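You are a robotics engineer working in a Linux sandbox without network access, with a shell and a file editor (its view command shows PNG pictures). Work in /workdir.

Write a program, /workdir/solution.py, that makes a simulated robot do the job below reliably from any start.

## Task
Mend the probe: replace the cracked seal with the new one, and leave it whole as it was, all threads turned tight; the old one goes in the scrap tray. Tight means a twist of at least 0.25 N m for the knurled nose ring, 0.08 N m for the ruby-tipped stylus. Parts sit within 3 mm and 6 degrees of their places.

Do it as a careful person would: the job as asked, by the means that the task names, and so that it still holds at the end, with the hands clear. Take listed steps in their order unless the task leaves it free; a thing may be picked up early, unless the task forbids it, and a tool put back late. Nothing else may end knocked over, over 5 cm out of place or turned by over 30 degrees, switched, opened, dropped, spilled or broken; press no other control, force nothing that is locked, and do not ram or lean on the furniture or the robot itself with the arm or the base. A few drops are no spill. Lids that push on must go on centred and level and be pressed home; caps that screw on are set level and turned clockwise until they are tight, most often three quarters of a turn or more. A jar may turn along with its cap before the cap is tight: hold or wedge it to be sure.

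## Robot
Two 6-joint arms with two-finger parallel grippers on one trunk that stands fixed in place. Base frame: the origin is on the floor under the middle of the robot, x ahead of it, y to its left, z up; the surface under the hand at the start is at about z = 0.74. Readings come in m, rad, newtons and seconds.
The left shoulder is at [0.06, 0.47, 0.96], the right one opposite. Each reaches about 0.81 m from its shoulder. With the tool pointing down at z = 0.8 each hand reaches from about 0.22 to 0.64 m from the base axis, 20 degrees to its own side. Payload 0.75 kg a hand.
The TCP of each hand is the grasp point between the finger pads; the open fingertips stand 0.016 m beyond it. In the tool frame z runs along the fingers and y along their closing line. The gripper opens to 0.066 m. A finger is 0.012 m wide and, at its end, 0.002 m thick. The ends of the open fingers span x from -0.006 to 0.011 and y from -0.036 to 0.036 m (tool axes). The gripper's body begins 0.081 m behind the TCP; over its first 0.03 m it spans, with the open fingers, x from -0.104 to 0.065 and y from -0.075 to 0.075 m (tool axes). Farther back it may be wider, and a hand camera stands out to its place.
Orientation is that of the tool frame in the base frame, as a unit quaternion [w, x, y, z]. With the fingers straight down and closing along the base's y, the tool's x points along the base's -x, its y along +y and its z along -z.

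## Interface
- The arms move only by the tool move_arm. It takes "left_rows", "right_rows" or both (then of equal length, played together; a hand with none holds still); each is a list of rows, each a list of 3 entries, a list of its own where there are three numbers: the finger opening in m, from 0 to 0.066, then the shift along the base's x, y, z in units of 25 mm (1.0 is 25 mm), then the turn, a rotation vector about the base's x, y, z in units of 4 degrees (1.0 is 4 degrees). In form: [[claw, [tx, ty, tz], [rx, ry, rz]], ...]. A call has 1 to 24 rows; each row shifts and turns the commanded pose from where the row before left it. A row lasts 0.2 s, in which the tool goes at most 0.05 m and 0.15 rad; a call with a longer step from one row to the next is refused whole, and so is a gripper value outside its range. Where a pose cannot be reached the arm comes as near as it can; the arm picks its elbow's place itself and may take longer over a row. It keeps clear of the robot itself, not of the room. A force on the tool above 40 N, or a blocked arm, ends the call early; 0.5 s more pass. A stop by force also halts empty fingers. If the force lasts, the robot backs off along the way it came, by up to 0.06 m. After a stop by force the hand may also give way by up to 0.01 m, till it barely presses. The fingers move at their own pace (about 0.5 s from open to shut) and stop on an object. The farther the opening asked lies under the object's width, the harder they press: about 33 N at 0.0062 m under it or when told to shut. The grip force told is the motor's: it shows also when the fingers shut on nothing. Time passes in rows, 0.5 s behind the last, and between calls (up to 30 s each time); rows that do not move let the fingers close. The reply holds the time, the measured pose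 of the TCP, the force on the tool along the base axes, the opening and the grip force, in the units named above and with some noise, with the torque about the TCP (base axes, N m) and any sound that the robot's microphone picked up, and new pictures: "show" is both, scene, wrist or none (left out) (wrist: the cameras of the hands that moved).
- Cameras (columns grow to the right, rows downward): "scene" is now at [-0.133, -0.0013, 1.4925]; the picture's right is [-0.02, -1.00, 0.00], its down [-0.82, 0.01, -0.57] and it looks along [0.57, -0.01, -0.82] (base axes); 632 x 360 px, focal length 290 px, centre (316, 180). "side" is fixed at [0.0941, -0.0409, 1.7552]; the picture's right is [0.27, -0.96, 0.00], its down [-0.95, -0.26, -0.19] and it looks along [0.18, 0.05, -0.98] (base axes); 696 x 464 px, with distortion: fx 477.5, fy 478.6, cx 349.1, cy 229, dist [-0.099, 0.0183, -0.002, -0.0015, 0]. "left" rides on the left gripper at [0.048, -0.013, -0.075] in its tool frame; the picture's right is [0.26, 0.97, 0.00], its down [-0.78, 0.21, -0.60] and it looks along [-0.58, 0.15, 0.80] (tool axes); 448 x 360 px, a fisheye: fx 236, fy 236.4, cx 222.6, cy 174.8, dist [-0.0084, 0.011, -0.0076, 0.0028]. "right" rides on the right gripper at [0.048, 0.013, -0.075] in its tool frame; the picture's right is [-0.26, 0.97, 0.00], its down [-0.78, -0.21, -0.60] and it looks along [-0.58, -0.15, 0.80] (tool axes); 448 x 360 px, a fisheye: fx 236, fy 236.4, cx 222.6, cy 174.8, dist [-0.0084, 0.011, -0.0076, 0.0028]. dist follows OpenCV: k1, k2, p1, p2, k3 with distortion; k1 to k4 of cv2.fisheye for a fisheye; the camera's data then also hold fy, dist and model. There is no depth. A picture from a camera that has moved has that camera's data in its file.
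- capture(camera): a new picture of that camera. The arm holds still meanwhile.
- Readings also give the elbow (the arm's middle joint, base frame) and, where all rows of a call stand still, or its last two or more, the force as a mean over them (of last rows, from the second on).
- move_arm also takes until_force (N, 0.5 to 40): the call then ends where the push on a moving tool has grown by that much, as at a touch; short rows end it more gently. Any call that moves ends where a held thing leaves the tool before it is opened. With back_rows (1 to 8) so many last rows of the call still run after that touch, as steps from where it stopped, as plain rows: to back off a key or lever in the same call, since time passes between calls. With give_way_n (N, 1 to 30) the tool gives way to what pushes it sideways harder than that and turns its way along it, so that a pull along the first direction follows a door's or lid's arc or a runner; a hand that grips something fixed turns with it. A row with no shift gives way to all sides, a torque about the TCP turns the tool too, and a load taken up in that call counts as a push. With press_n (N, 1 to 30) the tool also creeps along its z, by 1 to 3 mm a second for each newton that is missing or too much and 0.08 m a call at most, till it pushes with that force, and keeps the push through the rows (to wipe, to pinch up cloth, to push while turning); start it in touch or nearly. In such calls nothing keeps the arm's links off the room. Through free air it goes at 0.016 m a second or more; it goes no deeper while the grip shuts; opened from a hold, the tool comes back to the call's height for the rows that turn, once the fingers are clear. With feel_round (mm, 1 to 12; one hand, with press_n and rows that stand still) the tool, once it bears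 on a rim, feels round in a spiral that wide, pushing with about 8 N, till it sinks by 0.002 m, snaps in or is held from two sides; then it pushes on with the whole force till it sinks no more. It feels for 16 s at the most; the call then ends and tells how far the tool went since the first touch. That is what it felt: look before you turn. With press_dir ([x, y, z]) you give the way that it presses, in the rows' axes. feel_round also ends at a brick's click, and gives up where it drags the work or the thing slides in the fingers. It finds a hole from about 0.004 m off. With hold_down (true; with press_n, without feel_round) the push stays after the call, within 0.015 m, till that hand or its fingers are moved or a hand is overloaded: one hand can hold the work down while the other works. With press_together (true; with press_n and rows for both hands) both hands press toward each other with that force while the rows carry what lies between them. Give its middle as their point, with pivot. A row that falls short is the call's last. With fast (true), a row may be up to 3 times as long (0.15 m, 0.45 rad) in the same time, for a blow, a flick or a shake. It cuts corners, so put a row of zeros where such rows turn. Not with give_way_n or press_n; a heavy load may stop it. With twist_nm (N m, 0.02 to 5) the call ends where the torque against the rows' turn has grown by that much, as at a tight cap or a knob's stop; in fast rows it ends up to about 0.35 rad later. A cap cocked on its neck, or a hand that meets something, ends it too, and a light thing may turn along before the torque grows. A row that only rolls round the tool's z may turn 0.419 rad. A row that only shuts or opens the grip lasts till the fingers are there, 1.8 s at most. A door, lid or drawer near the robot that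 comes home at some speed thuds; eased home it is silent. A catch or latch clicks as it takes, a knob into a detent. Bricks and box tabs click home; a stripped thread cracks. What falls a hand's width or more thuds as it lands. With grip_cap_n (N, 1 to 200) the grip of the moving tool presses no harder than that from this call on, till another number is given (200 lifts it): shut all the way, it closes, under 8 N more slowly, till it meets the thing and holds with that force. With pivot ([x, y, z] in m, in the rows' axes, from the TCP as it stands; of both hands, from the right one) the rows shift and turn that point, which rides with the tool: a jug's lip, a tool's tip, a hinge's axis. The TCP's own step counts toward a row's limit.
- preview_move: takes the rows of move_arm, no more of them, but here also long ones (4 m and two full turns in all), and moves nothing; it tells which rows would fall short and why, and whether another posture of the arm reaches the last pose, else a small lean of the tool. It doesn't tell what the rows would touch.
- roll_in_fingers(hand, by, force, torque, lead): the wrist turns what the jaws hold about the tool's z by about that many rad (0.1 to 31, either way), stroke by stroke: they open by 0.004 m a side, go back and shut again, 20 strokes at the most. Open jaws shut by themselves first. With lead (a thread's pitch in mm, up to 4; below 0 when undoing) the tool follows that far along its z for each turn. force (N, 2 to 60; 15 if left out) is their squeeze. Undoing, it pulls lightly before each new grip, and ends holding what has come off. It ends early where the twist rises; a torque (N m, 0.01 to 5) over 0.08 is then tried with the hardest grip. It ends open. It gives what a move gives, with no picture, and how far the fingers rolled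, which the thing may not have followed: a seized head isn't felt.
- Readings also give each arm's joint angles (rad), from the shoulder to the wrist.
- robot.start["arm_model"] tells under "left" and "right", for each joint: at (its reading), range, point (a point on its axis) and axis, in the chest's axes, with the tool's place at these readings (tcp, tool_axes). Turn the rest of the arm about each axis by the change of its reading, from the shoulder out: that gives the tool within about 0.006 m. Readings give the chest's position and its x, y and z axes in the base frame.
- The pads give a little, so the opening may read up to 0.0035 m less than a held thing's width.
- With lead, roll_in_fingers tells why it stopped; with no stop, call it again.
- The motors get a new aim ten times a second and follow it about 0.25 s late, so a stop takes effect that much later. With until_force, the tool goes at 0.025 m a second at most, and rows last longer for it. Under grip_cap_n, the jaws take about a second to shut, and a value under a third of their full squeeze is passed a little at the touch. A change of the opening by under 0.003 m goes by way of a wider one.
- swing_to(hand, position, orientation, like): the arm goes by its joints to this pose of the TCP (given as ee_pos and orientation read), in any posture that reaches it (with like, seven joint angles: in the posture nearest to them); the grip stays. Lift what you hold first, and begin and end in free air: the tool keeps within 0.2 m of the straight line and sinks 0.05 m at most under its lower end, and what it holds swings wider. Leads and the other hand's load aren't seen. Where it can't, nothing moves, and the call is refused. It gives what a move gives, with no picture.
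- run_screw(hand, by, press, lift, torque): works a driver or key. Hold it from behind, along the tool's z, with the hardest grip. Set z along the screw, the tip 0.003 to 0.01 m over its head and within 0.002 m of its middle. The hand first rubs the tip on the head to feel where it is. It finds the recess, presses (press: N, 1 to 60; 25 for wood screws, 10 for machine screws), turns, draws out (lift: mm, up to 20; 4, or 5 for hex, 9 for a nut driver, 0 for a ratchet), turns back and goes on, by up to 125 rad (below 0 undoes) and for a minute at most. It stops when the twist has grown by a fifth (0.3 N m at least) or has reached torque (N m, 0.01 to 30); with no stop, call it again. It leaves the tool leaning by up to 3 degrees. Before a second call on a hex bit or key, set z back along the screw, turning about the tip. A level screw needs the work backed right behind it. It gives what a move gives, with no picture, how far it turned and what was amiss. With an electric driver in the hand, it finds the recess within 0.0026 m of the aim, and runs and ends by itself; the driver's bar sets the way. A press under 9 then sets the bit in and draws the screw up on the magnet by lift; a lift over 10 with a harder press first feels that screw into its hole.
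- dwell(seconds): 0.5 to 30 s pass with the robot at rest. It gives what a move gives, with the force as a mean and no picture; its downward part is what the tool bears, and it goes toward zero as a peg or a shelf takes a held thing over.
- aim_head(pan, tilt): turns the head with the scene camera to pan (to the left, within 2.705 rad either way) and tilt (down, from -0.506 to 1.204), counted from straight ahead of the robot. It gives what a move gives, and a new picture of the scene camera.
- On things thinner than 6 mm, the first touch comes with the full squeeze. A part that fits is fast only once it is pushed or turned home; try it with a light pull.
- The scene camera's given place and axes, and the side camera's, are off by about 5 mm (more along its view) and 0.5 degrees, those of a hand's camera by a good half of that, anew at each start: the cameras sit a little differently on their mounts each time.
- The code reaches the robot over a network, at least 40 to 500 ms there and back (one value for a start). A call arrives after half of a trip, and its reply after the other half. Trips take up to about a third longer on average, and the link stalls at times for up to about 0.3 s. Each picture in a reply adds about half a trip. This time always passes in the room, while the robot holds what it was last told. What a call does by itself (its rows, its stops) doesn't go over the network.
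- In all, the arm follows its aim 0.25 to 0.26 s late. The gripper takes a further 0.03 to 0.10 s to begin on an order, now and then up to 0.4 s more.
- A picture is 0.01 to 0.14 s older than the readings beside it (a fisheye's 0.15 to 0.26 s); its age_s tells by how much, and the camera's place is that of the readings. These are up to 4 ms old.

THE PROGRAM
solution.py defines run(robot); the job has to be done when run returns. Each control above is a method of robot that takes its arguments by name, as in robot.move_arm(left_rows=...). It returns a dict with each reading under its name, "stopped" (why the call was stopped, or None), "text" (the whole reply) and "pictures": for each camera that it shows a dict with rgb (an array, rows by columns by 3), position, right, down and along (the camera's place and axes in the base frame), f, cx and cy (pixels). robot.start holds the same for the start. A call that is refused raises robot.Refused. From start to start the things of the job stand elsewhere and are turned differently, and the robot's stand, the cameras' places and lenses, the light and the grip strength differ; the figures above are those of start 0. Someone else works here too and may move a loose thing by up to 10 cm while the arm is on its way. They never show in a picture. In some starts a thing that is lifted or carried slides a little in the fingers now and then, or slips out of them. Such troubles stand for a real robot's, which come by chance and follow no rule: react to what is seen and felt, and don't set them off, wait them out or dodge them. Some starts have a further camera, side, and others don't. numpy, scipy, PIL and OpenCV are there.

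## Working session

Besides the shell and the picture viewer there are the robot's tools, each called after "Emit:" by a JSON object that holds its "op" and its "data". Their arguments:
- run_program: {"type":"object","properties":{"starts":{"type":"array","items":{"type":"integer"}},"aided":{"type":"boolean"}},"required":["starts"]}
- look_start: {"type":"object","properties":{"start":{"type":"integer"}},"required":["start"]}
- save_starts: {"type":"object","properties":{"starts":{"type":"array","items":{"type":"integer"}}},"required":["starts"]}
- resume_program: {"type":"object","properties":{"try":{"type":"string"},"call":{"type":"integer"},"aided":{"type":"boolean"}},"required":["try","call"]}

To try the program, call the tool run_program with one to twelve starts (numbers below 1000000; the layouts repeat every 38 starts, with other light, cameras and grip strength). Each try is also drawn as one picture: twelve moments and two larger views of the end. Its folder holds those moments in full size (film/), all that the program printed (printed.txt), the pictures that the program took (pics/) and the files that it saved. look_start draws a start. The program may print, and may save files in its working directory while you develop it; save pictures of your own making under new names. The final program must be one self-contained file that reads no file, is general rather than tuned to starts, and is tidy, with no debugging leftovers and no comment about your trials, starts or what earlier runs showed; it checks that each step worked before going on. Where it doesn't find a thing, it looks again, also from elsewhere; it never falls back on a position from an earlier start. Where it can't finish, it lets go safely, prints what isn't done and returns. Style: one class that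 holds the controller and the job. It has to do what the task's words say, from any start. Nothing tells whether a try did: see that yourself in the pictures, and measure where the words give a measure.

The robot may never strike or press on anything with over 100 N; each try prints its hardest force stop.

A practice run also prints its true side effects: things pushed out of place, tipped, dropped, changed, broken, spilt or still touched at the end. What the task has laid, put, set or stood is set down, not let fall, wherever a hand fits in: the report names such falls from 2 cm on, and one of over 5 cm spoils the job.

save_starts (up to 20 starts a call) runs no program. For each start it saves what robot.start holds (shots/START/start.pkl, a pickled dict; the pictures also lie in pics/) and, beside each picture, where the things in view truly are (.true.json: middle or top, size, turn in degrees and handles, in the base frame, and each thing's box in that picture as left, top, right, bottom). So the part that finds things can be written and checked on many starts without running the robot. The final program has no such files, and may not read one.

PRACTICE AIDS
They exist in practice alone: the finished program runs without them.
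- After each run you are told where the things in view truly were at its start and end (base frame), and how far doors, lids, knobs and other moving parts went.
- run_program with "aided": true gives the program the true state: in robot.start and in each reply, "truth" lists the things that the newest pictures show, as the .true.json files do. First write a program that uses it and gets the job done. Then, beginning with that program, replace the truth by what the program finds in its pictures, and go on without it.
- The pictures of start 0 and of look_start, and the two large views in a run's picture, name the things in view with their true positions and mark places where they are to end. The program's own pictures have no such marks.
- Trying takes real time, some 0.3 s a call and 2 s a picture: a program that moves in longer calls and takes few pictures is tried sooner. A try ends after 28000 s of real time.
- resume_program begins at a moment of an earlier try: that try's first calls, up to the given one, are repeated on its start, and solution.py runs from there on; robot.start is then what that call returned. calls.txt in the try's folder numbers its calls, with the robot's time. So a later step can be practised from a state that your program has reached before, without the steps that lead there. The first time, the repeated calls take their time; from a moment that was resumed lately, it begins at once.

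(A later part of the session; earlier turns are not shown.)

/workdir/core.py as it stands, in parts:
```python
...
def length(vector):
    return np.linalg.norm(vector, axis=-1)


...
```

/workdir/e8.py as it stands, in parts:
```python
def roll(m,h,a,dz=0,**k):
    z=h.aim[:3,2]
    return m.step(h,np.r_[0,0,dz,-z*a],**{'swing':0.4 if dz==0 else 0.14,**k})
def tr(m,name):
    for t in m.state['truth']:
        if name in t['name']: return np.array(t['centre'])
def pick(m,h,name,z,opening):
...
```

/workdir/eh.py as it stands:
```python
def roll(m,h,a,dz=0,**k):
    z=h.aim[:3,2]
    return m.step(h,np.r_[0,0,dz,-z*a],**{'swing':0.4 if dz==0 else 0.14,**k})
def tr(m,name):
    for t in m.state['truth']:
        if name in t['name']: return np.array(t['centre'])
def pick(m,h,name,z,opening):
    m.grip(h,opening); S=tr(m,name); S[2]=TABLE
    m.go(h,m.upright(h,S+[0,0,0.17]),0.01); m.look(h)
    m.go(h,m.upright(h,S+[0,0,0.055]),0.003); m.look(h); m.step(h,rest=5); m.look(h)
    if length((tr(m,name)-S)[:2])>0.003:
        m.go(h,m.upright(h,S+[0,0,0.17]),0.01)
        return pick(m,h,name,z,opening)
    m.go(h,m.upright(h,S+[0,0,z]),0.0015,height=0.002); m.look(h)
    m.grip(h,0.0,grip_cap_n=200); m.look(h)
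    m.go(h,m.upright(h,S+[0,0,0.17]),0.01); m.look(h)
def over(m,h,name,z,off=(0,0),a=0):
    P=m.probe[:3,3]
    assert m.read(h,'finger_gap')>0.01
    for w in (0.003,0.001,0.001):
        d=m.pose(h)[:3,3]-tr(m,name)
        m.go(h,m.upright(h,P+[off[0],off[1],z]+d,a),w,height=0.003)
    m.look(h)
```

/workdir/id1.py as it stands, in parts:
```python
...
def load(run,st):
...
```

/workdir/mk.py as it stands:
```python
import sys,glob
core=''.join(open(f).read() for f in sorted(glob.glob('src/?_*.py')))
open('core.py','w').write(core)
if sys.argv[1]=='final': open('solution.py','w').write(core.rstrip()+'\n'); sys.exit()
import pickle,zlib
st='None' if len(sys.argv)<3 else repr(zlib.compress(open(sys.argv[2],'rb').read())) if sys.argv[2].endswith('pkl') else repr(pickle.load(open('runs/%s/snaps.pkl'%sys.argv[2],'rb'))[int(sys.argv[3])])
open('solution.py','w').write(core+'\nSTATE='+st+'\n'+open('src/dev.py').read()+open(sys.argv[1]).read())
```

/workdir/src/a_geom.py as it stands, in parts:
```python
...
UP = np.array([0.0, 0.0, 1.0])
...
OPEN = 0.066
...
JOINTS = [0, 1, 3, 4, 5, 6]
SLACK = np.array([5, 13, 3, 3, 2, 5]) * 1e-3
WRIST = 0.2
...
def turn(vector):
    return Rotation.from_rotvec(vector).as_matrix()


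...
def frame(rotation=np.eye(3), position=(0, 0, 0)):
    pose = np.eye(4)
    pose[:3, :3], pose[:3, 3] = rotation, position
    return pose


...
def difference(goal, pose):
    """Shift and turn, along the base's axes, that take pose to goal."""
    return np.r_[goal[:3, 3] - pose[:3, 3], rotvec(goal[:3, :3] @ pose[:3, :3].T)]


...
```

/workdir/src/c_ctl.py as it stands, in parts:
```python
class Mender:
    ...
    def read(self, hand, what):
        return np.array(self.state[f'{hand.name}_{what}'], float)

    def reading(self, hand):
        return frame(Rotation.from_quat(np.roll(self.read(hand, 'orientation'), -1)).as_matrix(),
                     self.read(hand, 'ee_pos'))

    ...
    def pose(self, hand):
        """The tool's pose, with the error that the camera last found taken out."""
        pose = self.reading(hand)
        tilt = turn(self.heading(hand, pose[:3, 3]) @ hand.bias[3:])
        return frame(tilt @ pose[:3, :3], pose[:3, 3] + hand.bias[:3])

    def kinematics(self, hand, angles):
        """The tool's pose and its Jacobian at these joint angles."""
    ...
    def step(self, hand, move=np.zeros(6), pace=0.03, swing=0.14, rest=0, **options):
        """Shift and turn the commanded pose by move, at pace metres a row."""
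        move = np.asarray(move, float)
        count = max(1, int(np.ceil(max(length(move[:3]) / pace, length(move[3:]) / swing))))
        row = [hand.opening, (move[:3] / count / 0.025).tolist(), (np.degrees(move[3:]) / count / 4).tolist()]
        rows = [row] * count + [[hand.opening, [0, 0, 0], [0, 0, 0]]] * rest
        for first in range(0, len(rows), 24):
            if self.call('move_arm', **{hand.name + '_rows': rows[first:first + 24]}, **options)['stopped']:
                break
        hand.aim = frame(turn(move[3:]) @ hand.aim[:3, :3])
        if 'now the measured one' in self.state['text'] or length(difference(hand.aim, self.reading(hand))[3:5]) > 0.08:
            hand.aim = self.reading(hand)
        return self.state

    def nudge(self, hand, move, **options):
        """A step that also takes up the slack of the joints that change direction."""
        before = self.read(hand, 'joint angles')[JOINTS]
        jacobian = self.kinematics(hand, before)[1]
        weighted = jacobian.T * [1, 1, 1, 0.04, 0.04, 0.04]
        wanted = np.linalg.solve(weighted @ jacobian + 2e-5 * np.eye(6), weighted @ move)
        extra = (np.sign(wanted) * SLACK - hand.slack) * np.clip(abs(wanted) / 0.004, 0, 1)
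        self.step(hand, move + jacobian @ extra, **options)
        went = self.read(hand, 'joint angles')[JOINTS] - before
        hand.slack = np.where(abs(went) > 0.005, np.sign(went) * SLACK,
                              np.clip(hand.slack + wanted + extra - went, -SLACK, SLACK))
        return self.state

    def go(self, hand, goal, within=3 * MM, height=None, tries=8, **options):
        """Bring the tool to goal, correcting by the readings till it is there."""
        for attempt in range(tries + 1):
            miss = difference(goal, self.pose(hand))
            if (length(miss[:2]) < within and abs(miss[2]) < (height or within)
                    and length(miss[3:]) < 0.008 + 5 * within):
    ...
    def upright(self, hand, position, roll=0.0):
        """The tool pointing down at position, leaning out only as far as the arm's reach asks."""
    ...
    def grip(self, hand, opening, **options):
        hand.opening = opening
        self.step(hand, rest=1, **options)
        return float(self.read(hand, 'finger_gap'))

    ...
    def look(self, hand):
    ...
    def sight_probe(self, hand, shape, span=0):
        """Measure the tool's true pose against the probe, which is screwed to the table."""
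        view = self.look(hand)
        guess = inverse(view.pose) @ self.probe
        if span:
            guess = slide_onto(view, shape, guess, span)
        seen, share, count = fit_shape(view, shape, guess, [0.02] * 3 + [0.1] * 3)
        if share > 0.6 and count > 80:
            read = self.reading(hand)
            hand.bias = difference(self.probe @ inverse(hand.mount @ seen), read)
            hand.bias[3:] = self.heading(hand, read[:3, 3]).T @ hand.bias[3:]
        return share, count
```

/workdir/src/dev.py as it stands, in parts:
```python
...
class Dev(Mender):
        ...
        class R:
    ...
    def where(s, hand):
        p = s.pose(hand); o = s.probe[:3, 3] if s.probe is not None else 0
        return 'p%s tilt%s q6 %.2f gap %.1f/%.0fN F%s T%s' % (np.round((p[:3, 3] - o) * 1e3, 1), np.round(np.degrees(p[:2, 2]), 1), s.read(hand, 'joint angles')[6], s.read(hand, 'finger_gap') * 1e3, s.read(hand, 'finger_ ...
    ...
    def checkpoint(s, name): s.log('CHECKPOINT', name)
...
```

View /workdir/v/a.png

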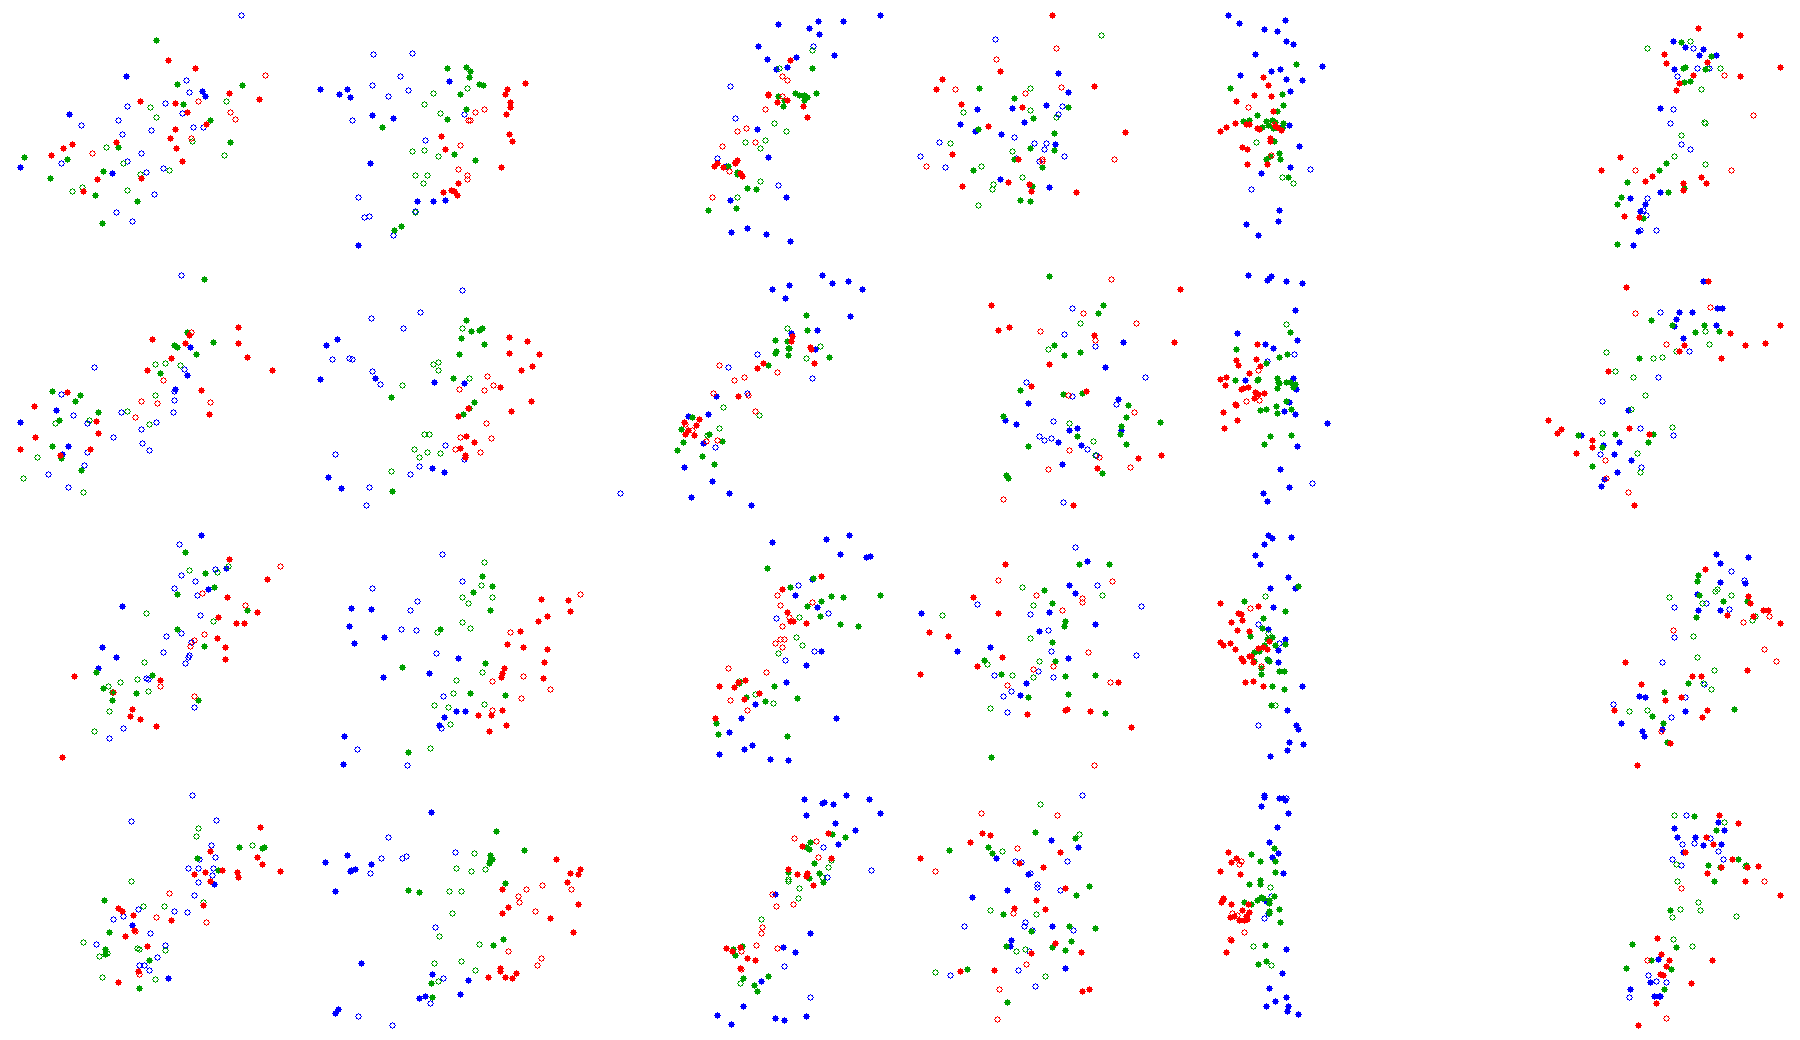

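```bash
cd /workdir && cat > id2.py <<'E'
from id1 import *
im=np.full((12*95,1800,3),255,np.uint8)
for a,st in enumerate((0,8)):
    q,s,tau,P,A,Js=load('016',st)
    rec=[r for r in pickle.load(open(f'runs/016_start{st}/rec.pkl','rb')) if 'left_rows' in r[2]][:-3]
    T=[]
    for (n,c,k,r),J,p in zip(rec,Js,P):
        Jw=J[:3]+np.cross(J[3:].T,-0.2*p[:3,2]).T
        T.append(np.r_[-Jw[:,:3].T@r['left_wrist_force'],-J[3:,3:].T@r['left_ft_torque']])
    T=np.array(T); dq=np.diff(q,axis=0,prepend=q[:1])
    for j in range(6):
        ds,dt=np.diff(s[:,j]),np.diff(T[:,j]); ok=np.ones(len(ds),bool); ok[np.abs(dq[1:]).max(1)>0.2]=False
        k=dt[ok]@dt[ok]/(ds[ok]@dt[ok]); print(st,j,'kp %.0f  resid step %.1f mrad'%(k,(ds-dt/k)[ok].std()*1e3),'tau edges',np.array([np.median(T[dq[:,j]*g>0.003,j]) for g in (-1,1)]),np.array([np.std(T[dq[:,j]*g>0.003,j]) for g in (-1,1)]))
        y0=j*190+95; sc=2500 if j==1 else 5000
        cv2.line(im,(a*900,y0),(a*900+880,y0),(200,200,200))
        for v,col in ((s[:,j]-np.median(s[:,j]),(255,0,0)),(T[:,j]/k,(0,0,255))):
            cv2.polylines(im,[np.c_[a*900+np.arange(len(v))*11,y0-v*sc].astype(np.int32)],False,col,1,cv2.LINE_AA)
        for i in range(len(s)):
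            if abs(dq[i,j])>0.003: cv2.circle(im,(a*900+i*11,int(y0-(s[i,j]-np.median(s[:,j]))*sc)),3,(0,160,0) if dq[i,j]>0 else (0,0,0),-1)
cv2.imwrite('v/a.png',im)
E
python3 id2.py
```

```text
0 0 kp 117  resid step 4.0 mrad tau edges [-0.29  0.29] [0.21 0.23]
0 1 kp 140  resid step 4.1 mrad tau edges [-1.74  0.95] [0.56 0.33]
0 2 kp 143  resid step 4.7 mrad tau edges [-1.3  0.8] [0.24 0.43]
0 3 kp 68  resid step 3.5 mrad tau edges [-0.02  0.01] [0.05 0.06]
0 4 kp 45  resid step 4.9 mrad tau edges [-0.09  0.1 ] [0.06 0.04]
0 5 kp 22  resid step 5.9 mrad tau edges [-0.09  0.09] [0.03 0.06]
8 0 kp 103  resid step 4.4 mrad tau edges [-0.22  0.35] [0.17 0.23]
8 1 kp 134  resid step 4.0 mrad tau edges [-1.51  0.89] [0.57 0.33]
8 2 kp 153  resid step 5.5 mrad tau edges [-1.4   0.96] [0.23 0.22]
8 3 kp 39  resid step 4.0 mrad tau edges [-0.03  0.02] [0.05 0.05]
8 4 kp 61  resid step 4.4 mrad tau edges [-0.1   0.09] [0.03 0.04]
8 5 kp 20  resid step 6.6 mrad tau edges [-0.08  0.08] [0.03 0.05]
```

View /workdir/v/a.png

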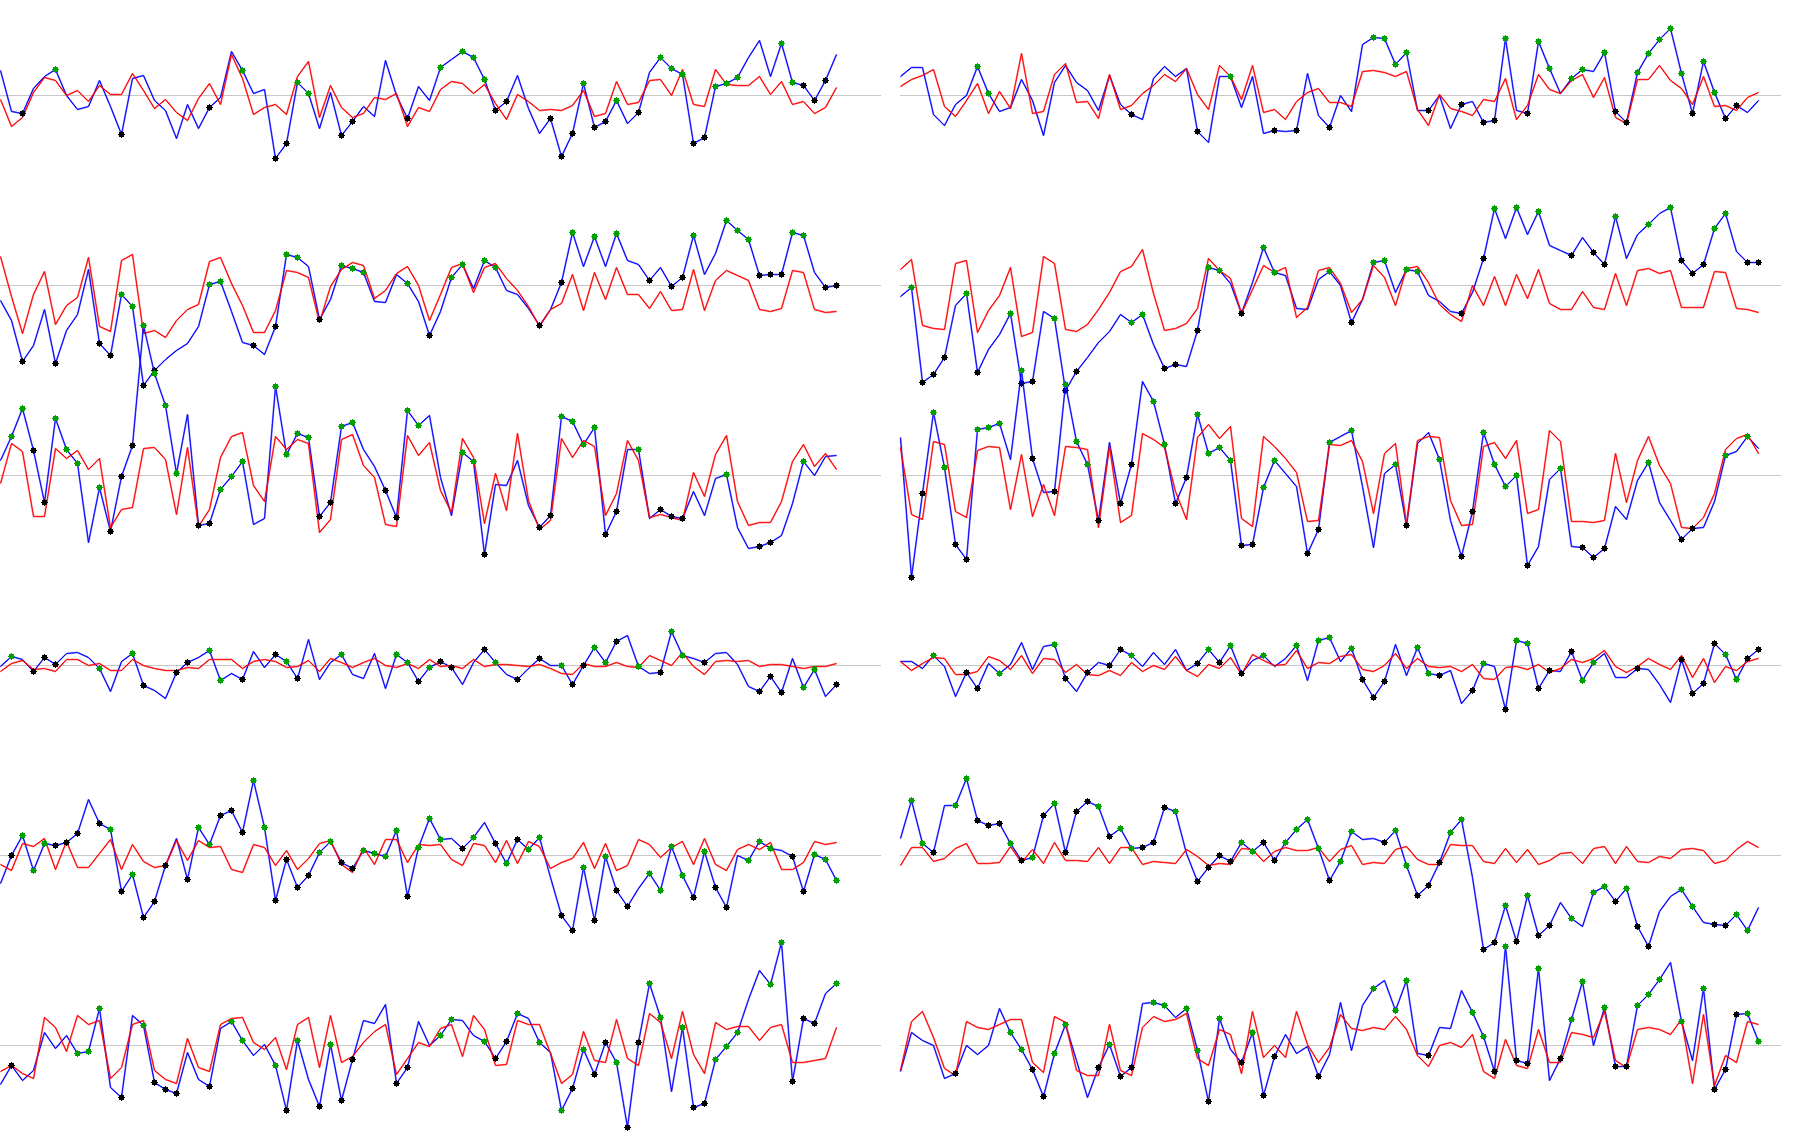

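```bash
cd /workdir && cat > id3.py <<'E'
from id1 import *
im=np.full((12*95,1800,3),255,np.uint8)
K=np.array([50,130,150,30,37,15.])
for a,st in enumerate((0,8,3)):
    q,s,tau,P,A,Js=load('016',st)
    rec=[r for r in pickle.load(open(f'runs/016_start{st}/rec.pkl','rb')) if 'left_rows' in r[2]][:-3]
    T=[];R=[]
    for (n,c,k,r),J,p in zip(rec,Js,P):
        Jw=J[:3]+np.cross(J[3:].T,-0.2*p[:3,2]).T
        T.append(np.r_[-Jw[:,:3].T@r['left_wrist_force'],-J[3:,3:].T@r['left_ft_torque']]); R.append(not any(k['left_rows'][-1][1]))
    T=np.array(T); R=np.array(R)
    E=np.array([J@(x-t/K) for J,x,t in zip(Js,s,T)])
    D=np.array([J@x for J,x in zip(Js,s)])
    for j in range(6):
        y0=j*190+95; sc=2500
        cv2.line(im,(a*600,y0),(a*600+580,y0),(200,200,200))
        v=s[:,j]-T[:,j]/K[j]
        cv2.polylines(im,[np.c_[a*600+np.arange(len(v))*7.5,y0-v*sc][R].astype(np.int32)],False,(255,0,0),1,cv2.LINE_AA)
        for i in np.where(~R)[0]: cv2.circle(im,(int(a*600+i*7.5),int(y0-v[i]*sc)),2,(0,0,255),-1)
cv2.imwrite('v/a.png',im)
E
python3 id3.py
```

```text
(no output)
```

View /workdir/v/a.png

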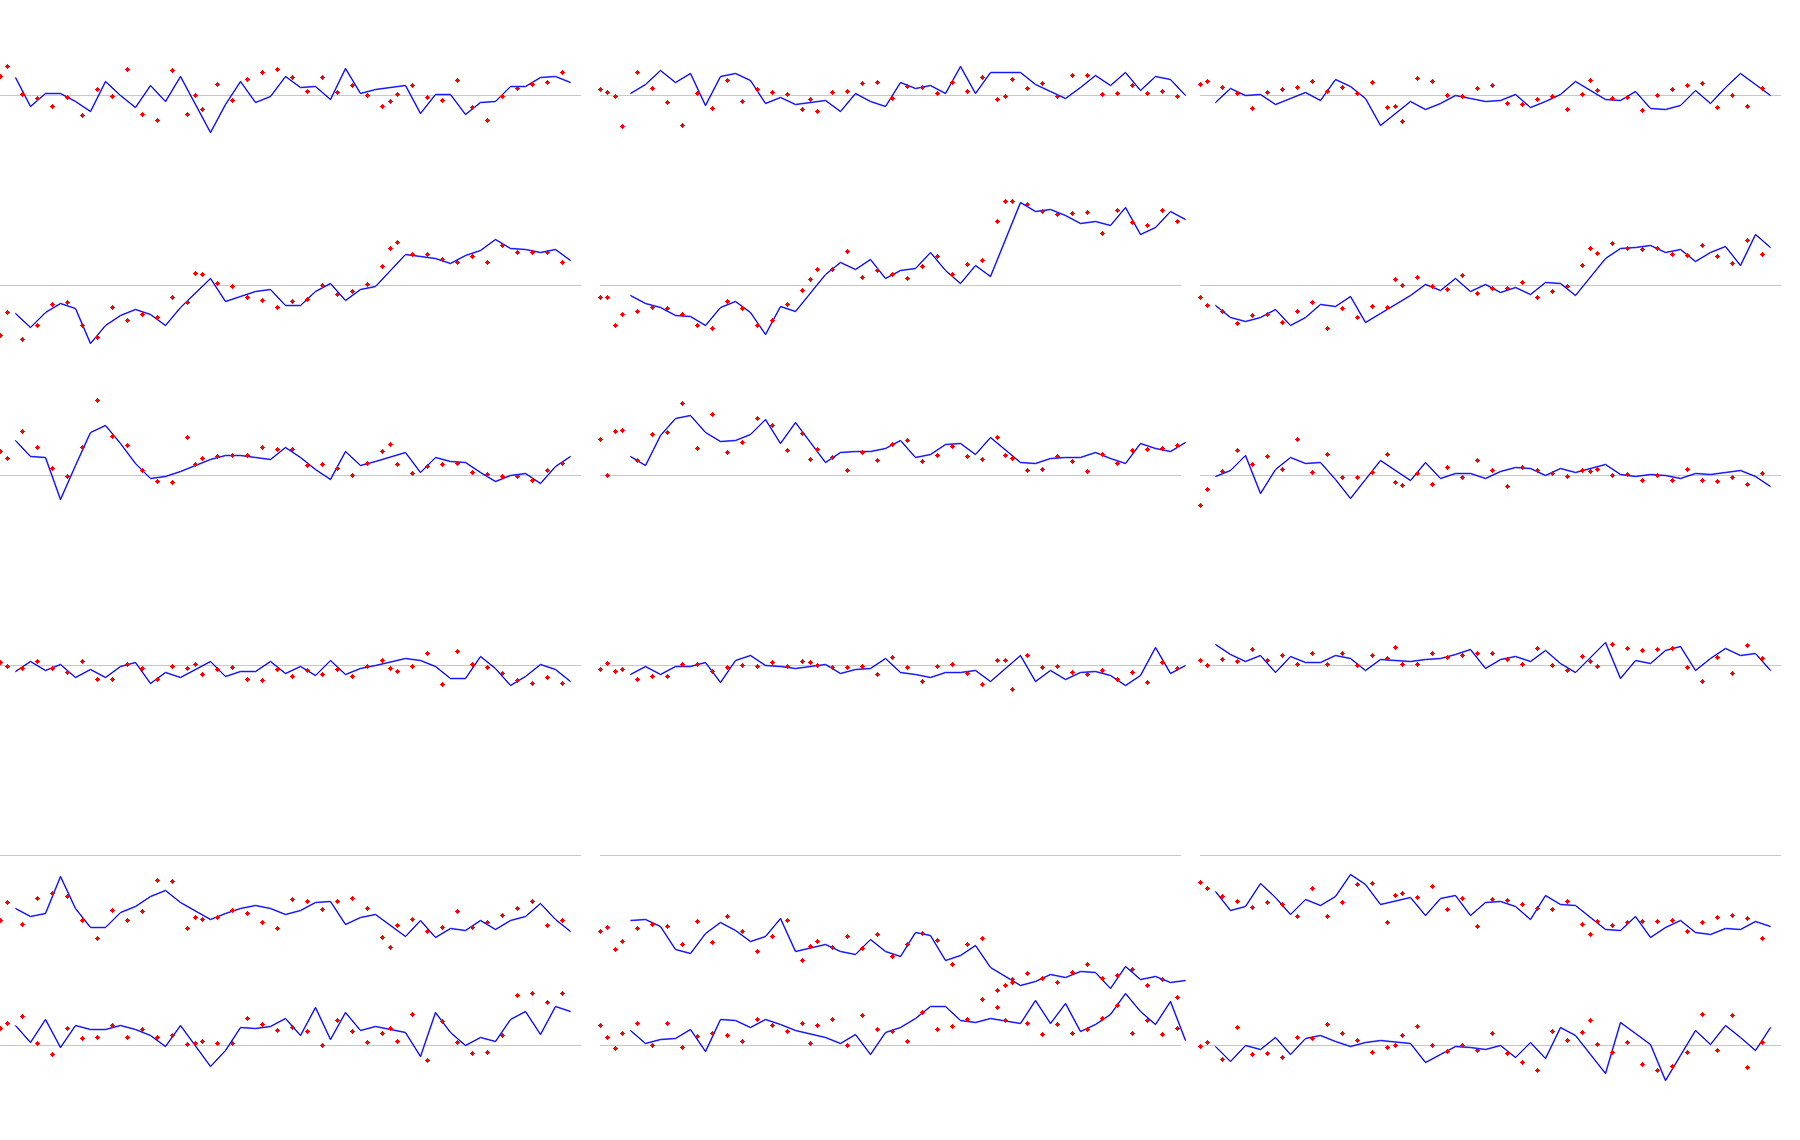

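```bash
cd /workdir && cat > id4.py <<'E'
from id1 import *
X=[];Y=[];YC=[]
for a,st in enumerate((0,8,3,7)):
    q,s,tau,P,A,Js=load('016',st)
    rec=[r for r in pickle.load(open(f'runs/016_start{st}/rec.pkl','rb')) if 'left_rows' in r[2]][:-3]
    T=[]
    for (n,c,k,r),J,p in zip(rec,Js,P):
        Jw=J[:3]+np.cross(J[3:].T,-0.2*p[:3,2]).T
        T.append(np.r_[-Jw[:,:3].T@r['left_wrist_force'],-J[3:,3:].T@r['left_ft_torque']])
    T=np.array(T); dq=np.diff(q,axis=0,prepend=q[:1])
    dc=dq+np.diff(s,axis=0,prepend=s[:1])
    seg=np.cumsum(length(np.diff(P[:,:3,3],axis=0,prepend=P[:1,:3,3]))>0.08)
    for g in range(3):
        i=np.where(seg==g)[0][3:]
        x=np.stack([T[i],dc[i],np.tanh(dq[i]/0.002)],-1); X.append(x-x.mean(0)); Y.append(s[i]-s[i].mean(0)); YC+=list(Js[i])
X=np.vstack(X);Y=np.vstack(Y); res=[]
for j in range(6):
    c=np.linalg.lstsq(X[:,j],Y[:,j],rcond=None)[0]; r=Y[:,j]-X[:,j]@c; res.append(r)
    print(j,'kp %.0f lag %.3f sign %.1f'%(1/c[0],c[1],c[2]*1e3),'res',r.std()*1e3,'autocorr %.2f'%np.corrcoef(r[1:],r[:-1])[0,1])
res=np.array(res).T; print(np.corrcoef(res.T))
C=np.array([J@r for J,r in zip(YC,res)]); print(C.std(0)*1e3); print(np.corrcoef(C.T))
E
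python3 id4.py
```

```text
0 kp 175 lag 0.095 sign 2.1 res 2.8220026192081074 autocorr 0.26
1 kp 171 lag 0.035 sign 1.4 res 3.3819579720402366 autocorr 0.33
2 kp 191 lag 0.060 sign 0.2 res 4.8005821292941935 autocorr 0.50
3 kp 64 lag 0.198 sign -0.4 res 2.425534891885143 autocorr 0.21
4 kp 145 lag 0.061 sign -0.2 res 3.854719475611914 autocorr 0.31
5 kp 56 lag 0.154 sign 1.1 res 4.306734411203999 autocorr 0.27
[[ 1.   -0.04 -0.11 -0.36  0.22  0.62]
 [-0.04  1.   -0.71 -0.01  0.5  -0.04]
 [-0.11 -0.71  1.    0.03 -0.78 -0.02]
 [-0.36 -0.01  0.03  1.   -0.08 -0.55]
 [ 0.22  0.5  -0.78 -0.08  1.    0.07]
 [ 0.62 -0.04 -0.02 -0.55  0.07  1.  ]]
[0.99 0.87 0.99 2.99 2.37 3.02]
[[ 1.    0.16  0.03 -0.13 -0.24  0.29]
 [ 0.16  1.   -0.36  0.26  0.13  0.16]
 [ 0.03 -0.36  1.   -0.53 -0.4  -0.02]
 [-0.13  0.26 -0.53  1.    0.35 -0.05]
 [-0.24  0.13 -0.4   0.35  1.   -0.07]
 [ 0.29  0.16 -0.02 -0.05 -0.07  1.  ]]
```

```bash
cd /workdir && python3 - <<'E'
s=open('src/c_ctl.py').read()
s=s.replace("""            hand.aim = self.reading(hand)
        return self.state
""","""            read = self.reading(hand)
            hand.aim = frame(turn(SAG * np.cross(read[:3, 3] - hand.shoulder, UP)) @ read[:3, :3])
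        return self.state
""")
a=s.index("    def nudge("); b=s.index("    def go(")
s=s[:a]+'''    def nudge(self, hand, move, **options):
        """A step that also takes up the slack of the joints that change direction."""
        before = self.read(hand, 'joint angles')[JOINTS]
        tool, jacobian = self.kinematics(hand, before)
        reach = length(tool[:2, 3] - WRIST * tool[:2, 2] - hand.shoulder[:2])
        width = SLACK * [1, reach / 0.5, 1, 1, 1, 1]
        torques = -(jacobian[:3].T + np.cross(jacobian[3:].T, -WRIST * tool[:3, 2])) @ self.read(hand, 'wrist_force')
        hand.slack[1:3] = (torques[1:3] + [0.9 * reach, 0.2]) / STIFFNESS
        weighted = jacobian.T * [1, 1, 1, 0.04, 0.04, 0.04]
        wanted = np.linalg.solve(weighted @ jacobian + 2e-5 * np.eye(6), weighted @ move)
        extra = (np.sign(wanted) * width - hand.slack) * np.clip(abs(wanted) / 0.004, 0, 1)
        self.step(hand, move + jacobian @ extra, **options)
        went = self.read(hand, 'joint angles')[JOINTS] - before
        hand.slack = np.where(abs(went) > 0.005, np.sign(went) * width,
                              np.clip(hand.slack + wanted + extra - went, -width, width))
        return self.state

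'''+s[b:]
open('src/c_ctl.py','w').write(s)
s=open('src/a_geom.py').read()
s=s.replace("SLACK = np.array([5, 13, 3, 3, 2, 5]) * 1e-3","SLACK = np.array([4.5, 12, 6.5, 1, 2, 5]) * 1e-3\nSTIFFNESS = 155\nSAG = 0.05")
open('src/a_geom.py','w').write(s)
E
cat eh.py > e8.py; cat >> e8.py <<'E'
def screw(m,h,n,force,opening):
    for k in range(n):
        m.grip(h,0.0,grip_cap_n=force)
        if k==0: roll(m,h,-5.4,press_n=3,swing=0.3)
        elif k<n-2: roll(m,h,-5.4)
        else:
            for i in range(6):
                roll(m,h,-0.9,swing=0.2)
                if m.read(h,'ft_torque')[2]>0.24: return
        G=m.pose(h); G=m.upright(h,G[:3,3],2.7)
        m.grip(h,opening); roll(m,h,5.4); m.go(h,G,0.002)
def experiment(m):
    P=m.probe[:3,3]
    h,o=m.hands['left'],m.hands['right']
    m.nudge(h,np.r_[0.002,0,-0.012,0,0,0])
    m.step(h,rest=8,press_n=4,feel_round=4); m.look(h)
    screw(m,h,5,8,0.058)
    m.step(h,rest=3)
    for i in range(4):
        roll(m,h,-0.05,rest=3)
    m.checkpoint('ring')
    m.grip(h,OPEN); m.look(h)
    m.nudge(h,np.r_[0,0,0.05,0,0,0])
    m.go(h,m.upright(h,P+[0,0,0.17]),0.01); m.look(h)
    m.go(h,m.upright(h,P+[-0.08,0.04,0.17]),0.01); m.look(h)
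    pick(m,h,'stylus',0.018,0.04)
    m.go(h,m.upright(h,P+[0,0,0.18],2.7),0.003); m.look(h)
    d=m.pose(h)[:3,3]-tr(m,'stylus')
    for z in (0.17,0.16,0.153,0.147):
        m.nudge(h,difference(m.upright(h,P+[0.001,0.001,z]+d,2.7),m.pose(h)))
    m.look(h)
    m.checkpoint('b')
    m.step(h,rest=8,press_n=4,feel_round=4); m.look(h)
    screw(m,h,6,12,0.028)
    for i in range(4):
        roll(m,h,-0.05,rest=3)
    m.checkpoint('stylus')
    for f in (18,25,200):
        m.grip(h,0.0,grip_cap_n=f); roll(m,h,-0.15,swing=0.03)
    m.grip(h,OPEN)
    m.go(h,m.upright(h,P+[0,0,0.13]),0.002)
    m.go(h,m.upright(h,P+[0,0,0.106]),0.002)
    for f in (12,18,25,200):
        m.grip(h,0.0,grip_cap_n=f); roll(m,h,-0.3,swing=0.03)
E
python3 mk.py e8.py 014_start0 317
```

```text
(no output)
```

Emit:
{"op": "resume_program", "data": {"try": "014_start0", "call": 317, "aided": true}}

```text
start 0: the program ran to its end; ended at 581 s after 140 calls; force stops 4, the hardest at 42 N; side effects: tp ring is still touched; picture: runs/017_start0/film.png
truly, at the start (base frame, m): new seal middle [0.358, 0.166, 0.745], turned -85.0 degrees; knurled nose ring middle [0.41, 0.05, 0.837], turned -90.0 degrees; ruby-tipped stylus middle [0.41, 0.05, 0.876], turned -90.0 degrees; scrap top [0.261, -0.204, 0.744], turned -116.0 degrees; scrap tray middle [0.261, -0.204, 0.754], turned -116.0 degrees; leaflet middle [0.623, -0.042, 0.873], turned -96.0 degrees
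truly, at the end (base frame, m): knurled nose ring middle [0.41, 0.05, 0.838], turned 20.0 degrees; ruby-tipped stylus middle [0.41, 0.05, 0.876], turned 70.0 degrees; cracked seal middle [0.364, -0.088, 0.745], turned -104.0 degrees; scrap top [0.261, -0.204, 0.744], turned -116.0 degrees; leaflet middle [0.623, -0.042, 0.873], turned -96.0 degrees; scrap tray middle [0.261, -0.204, 0.754], turned -116.0 degrees
```

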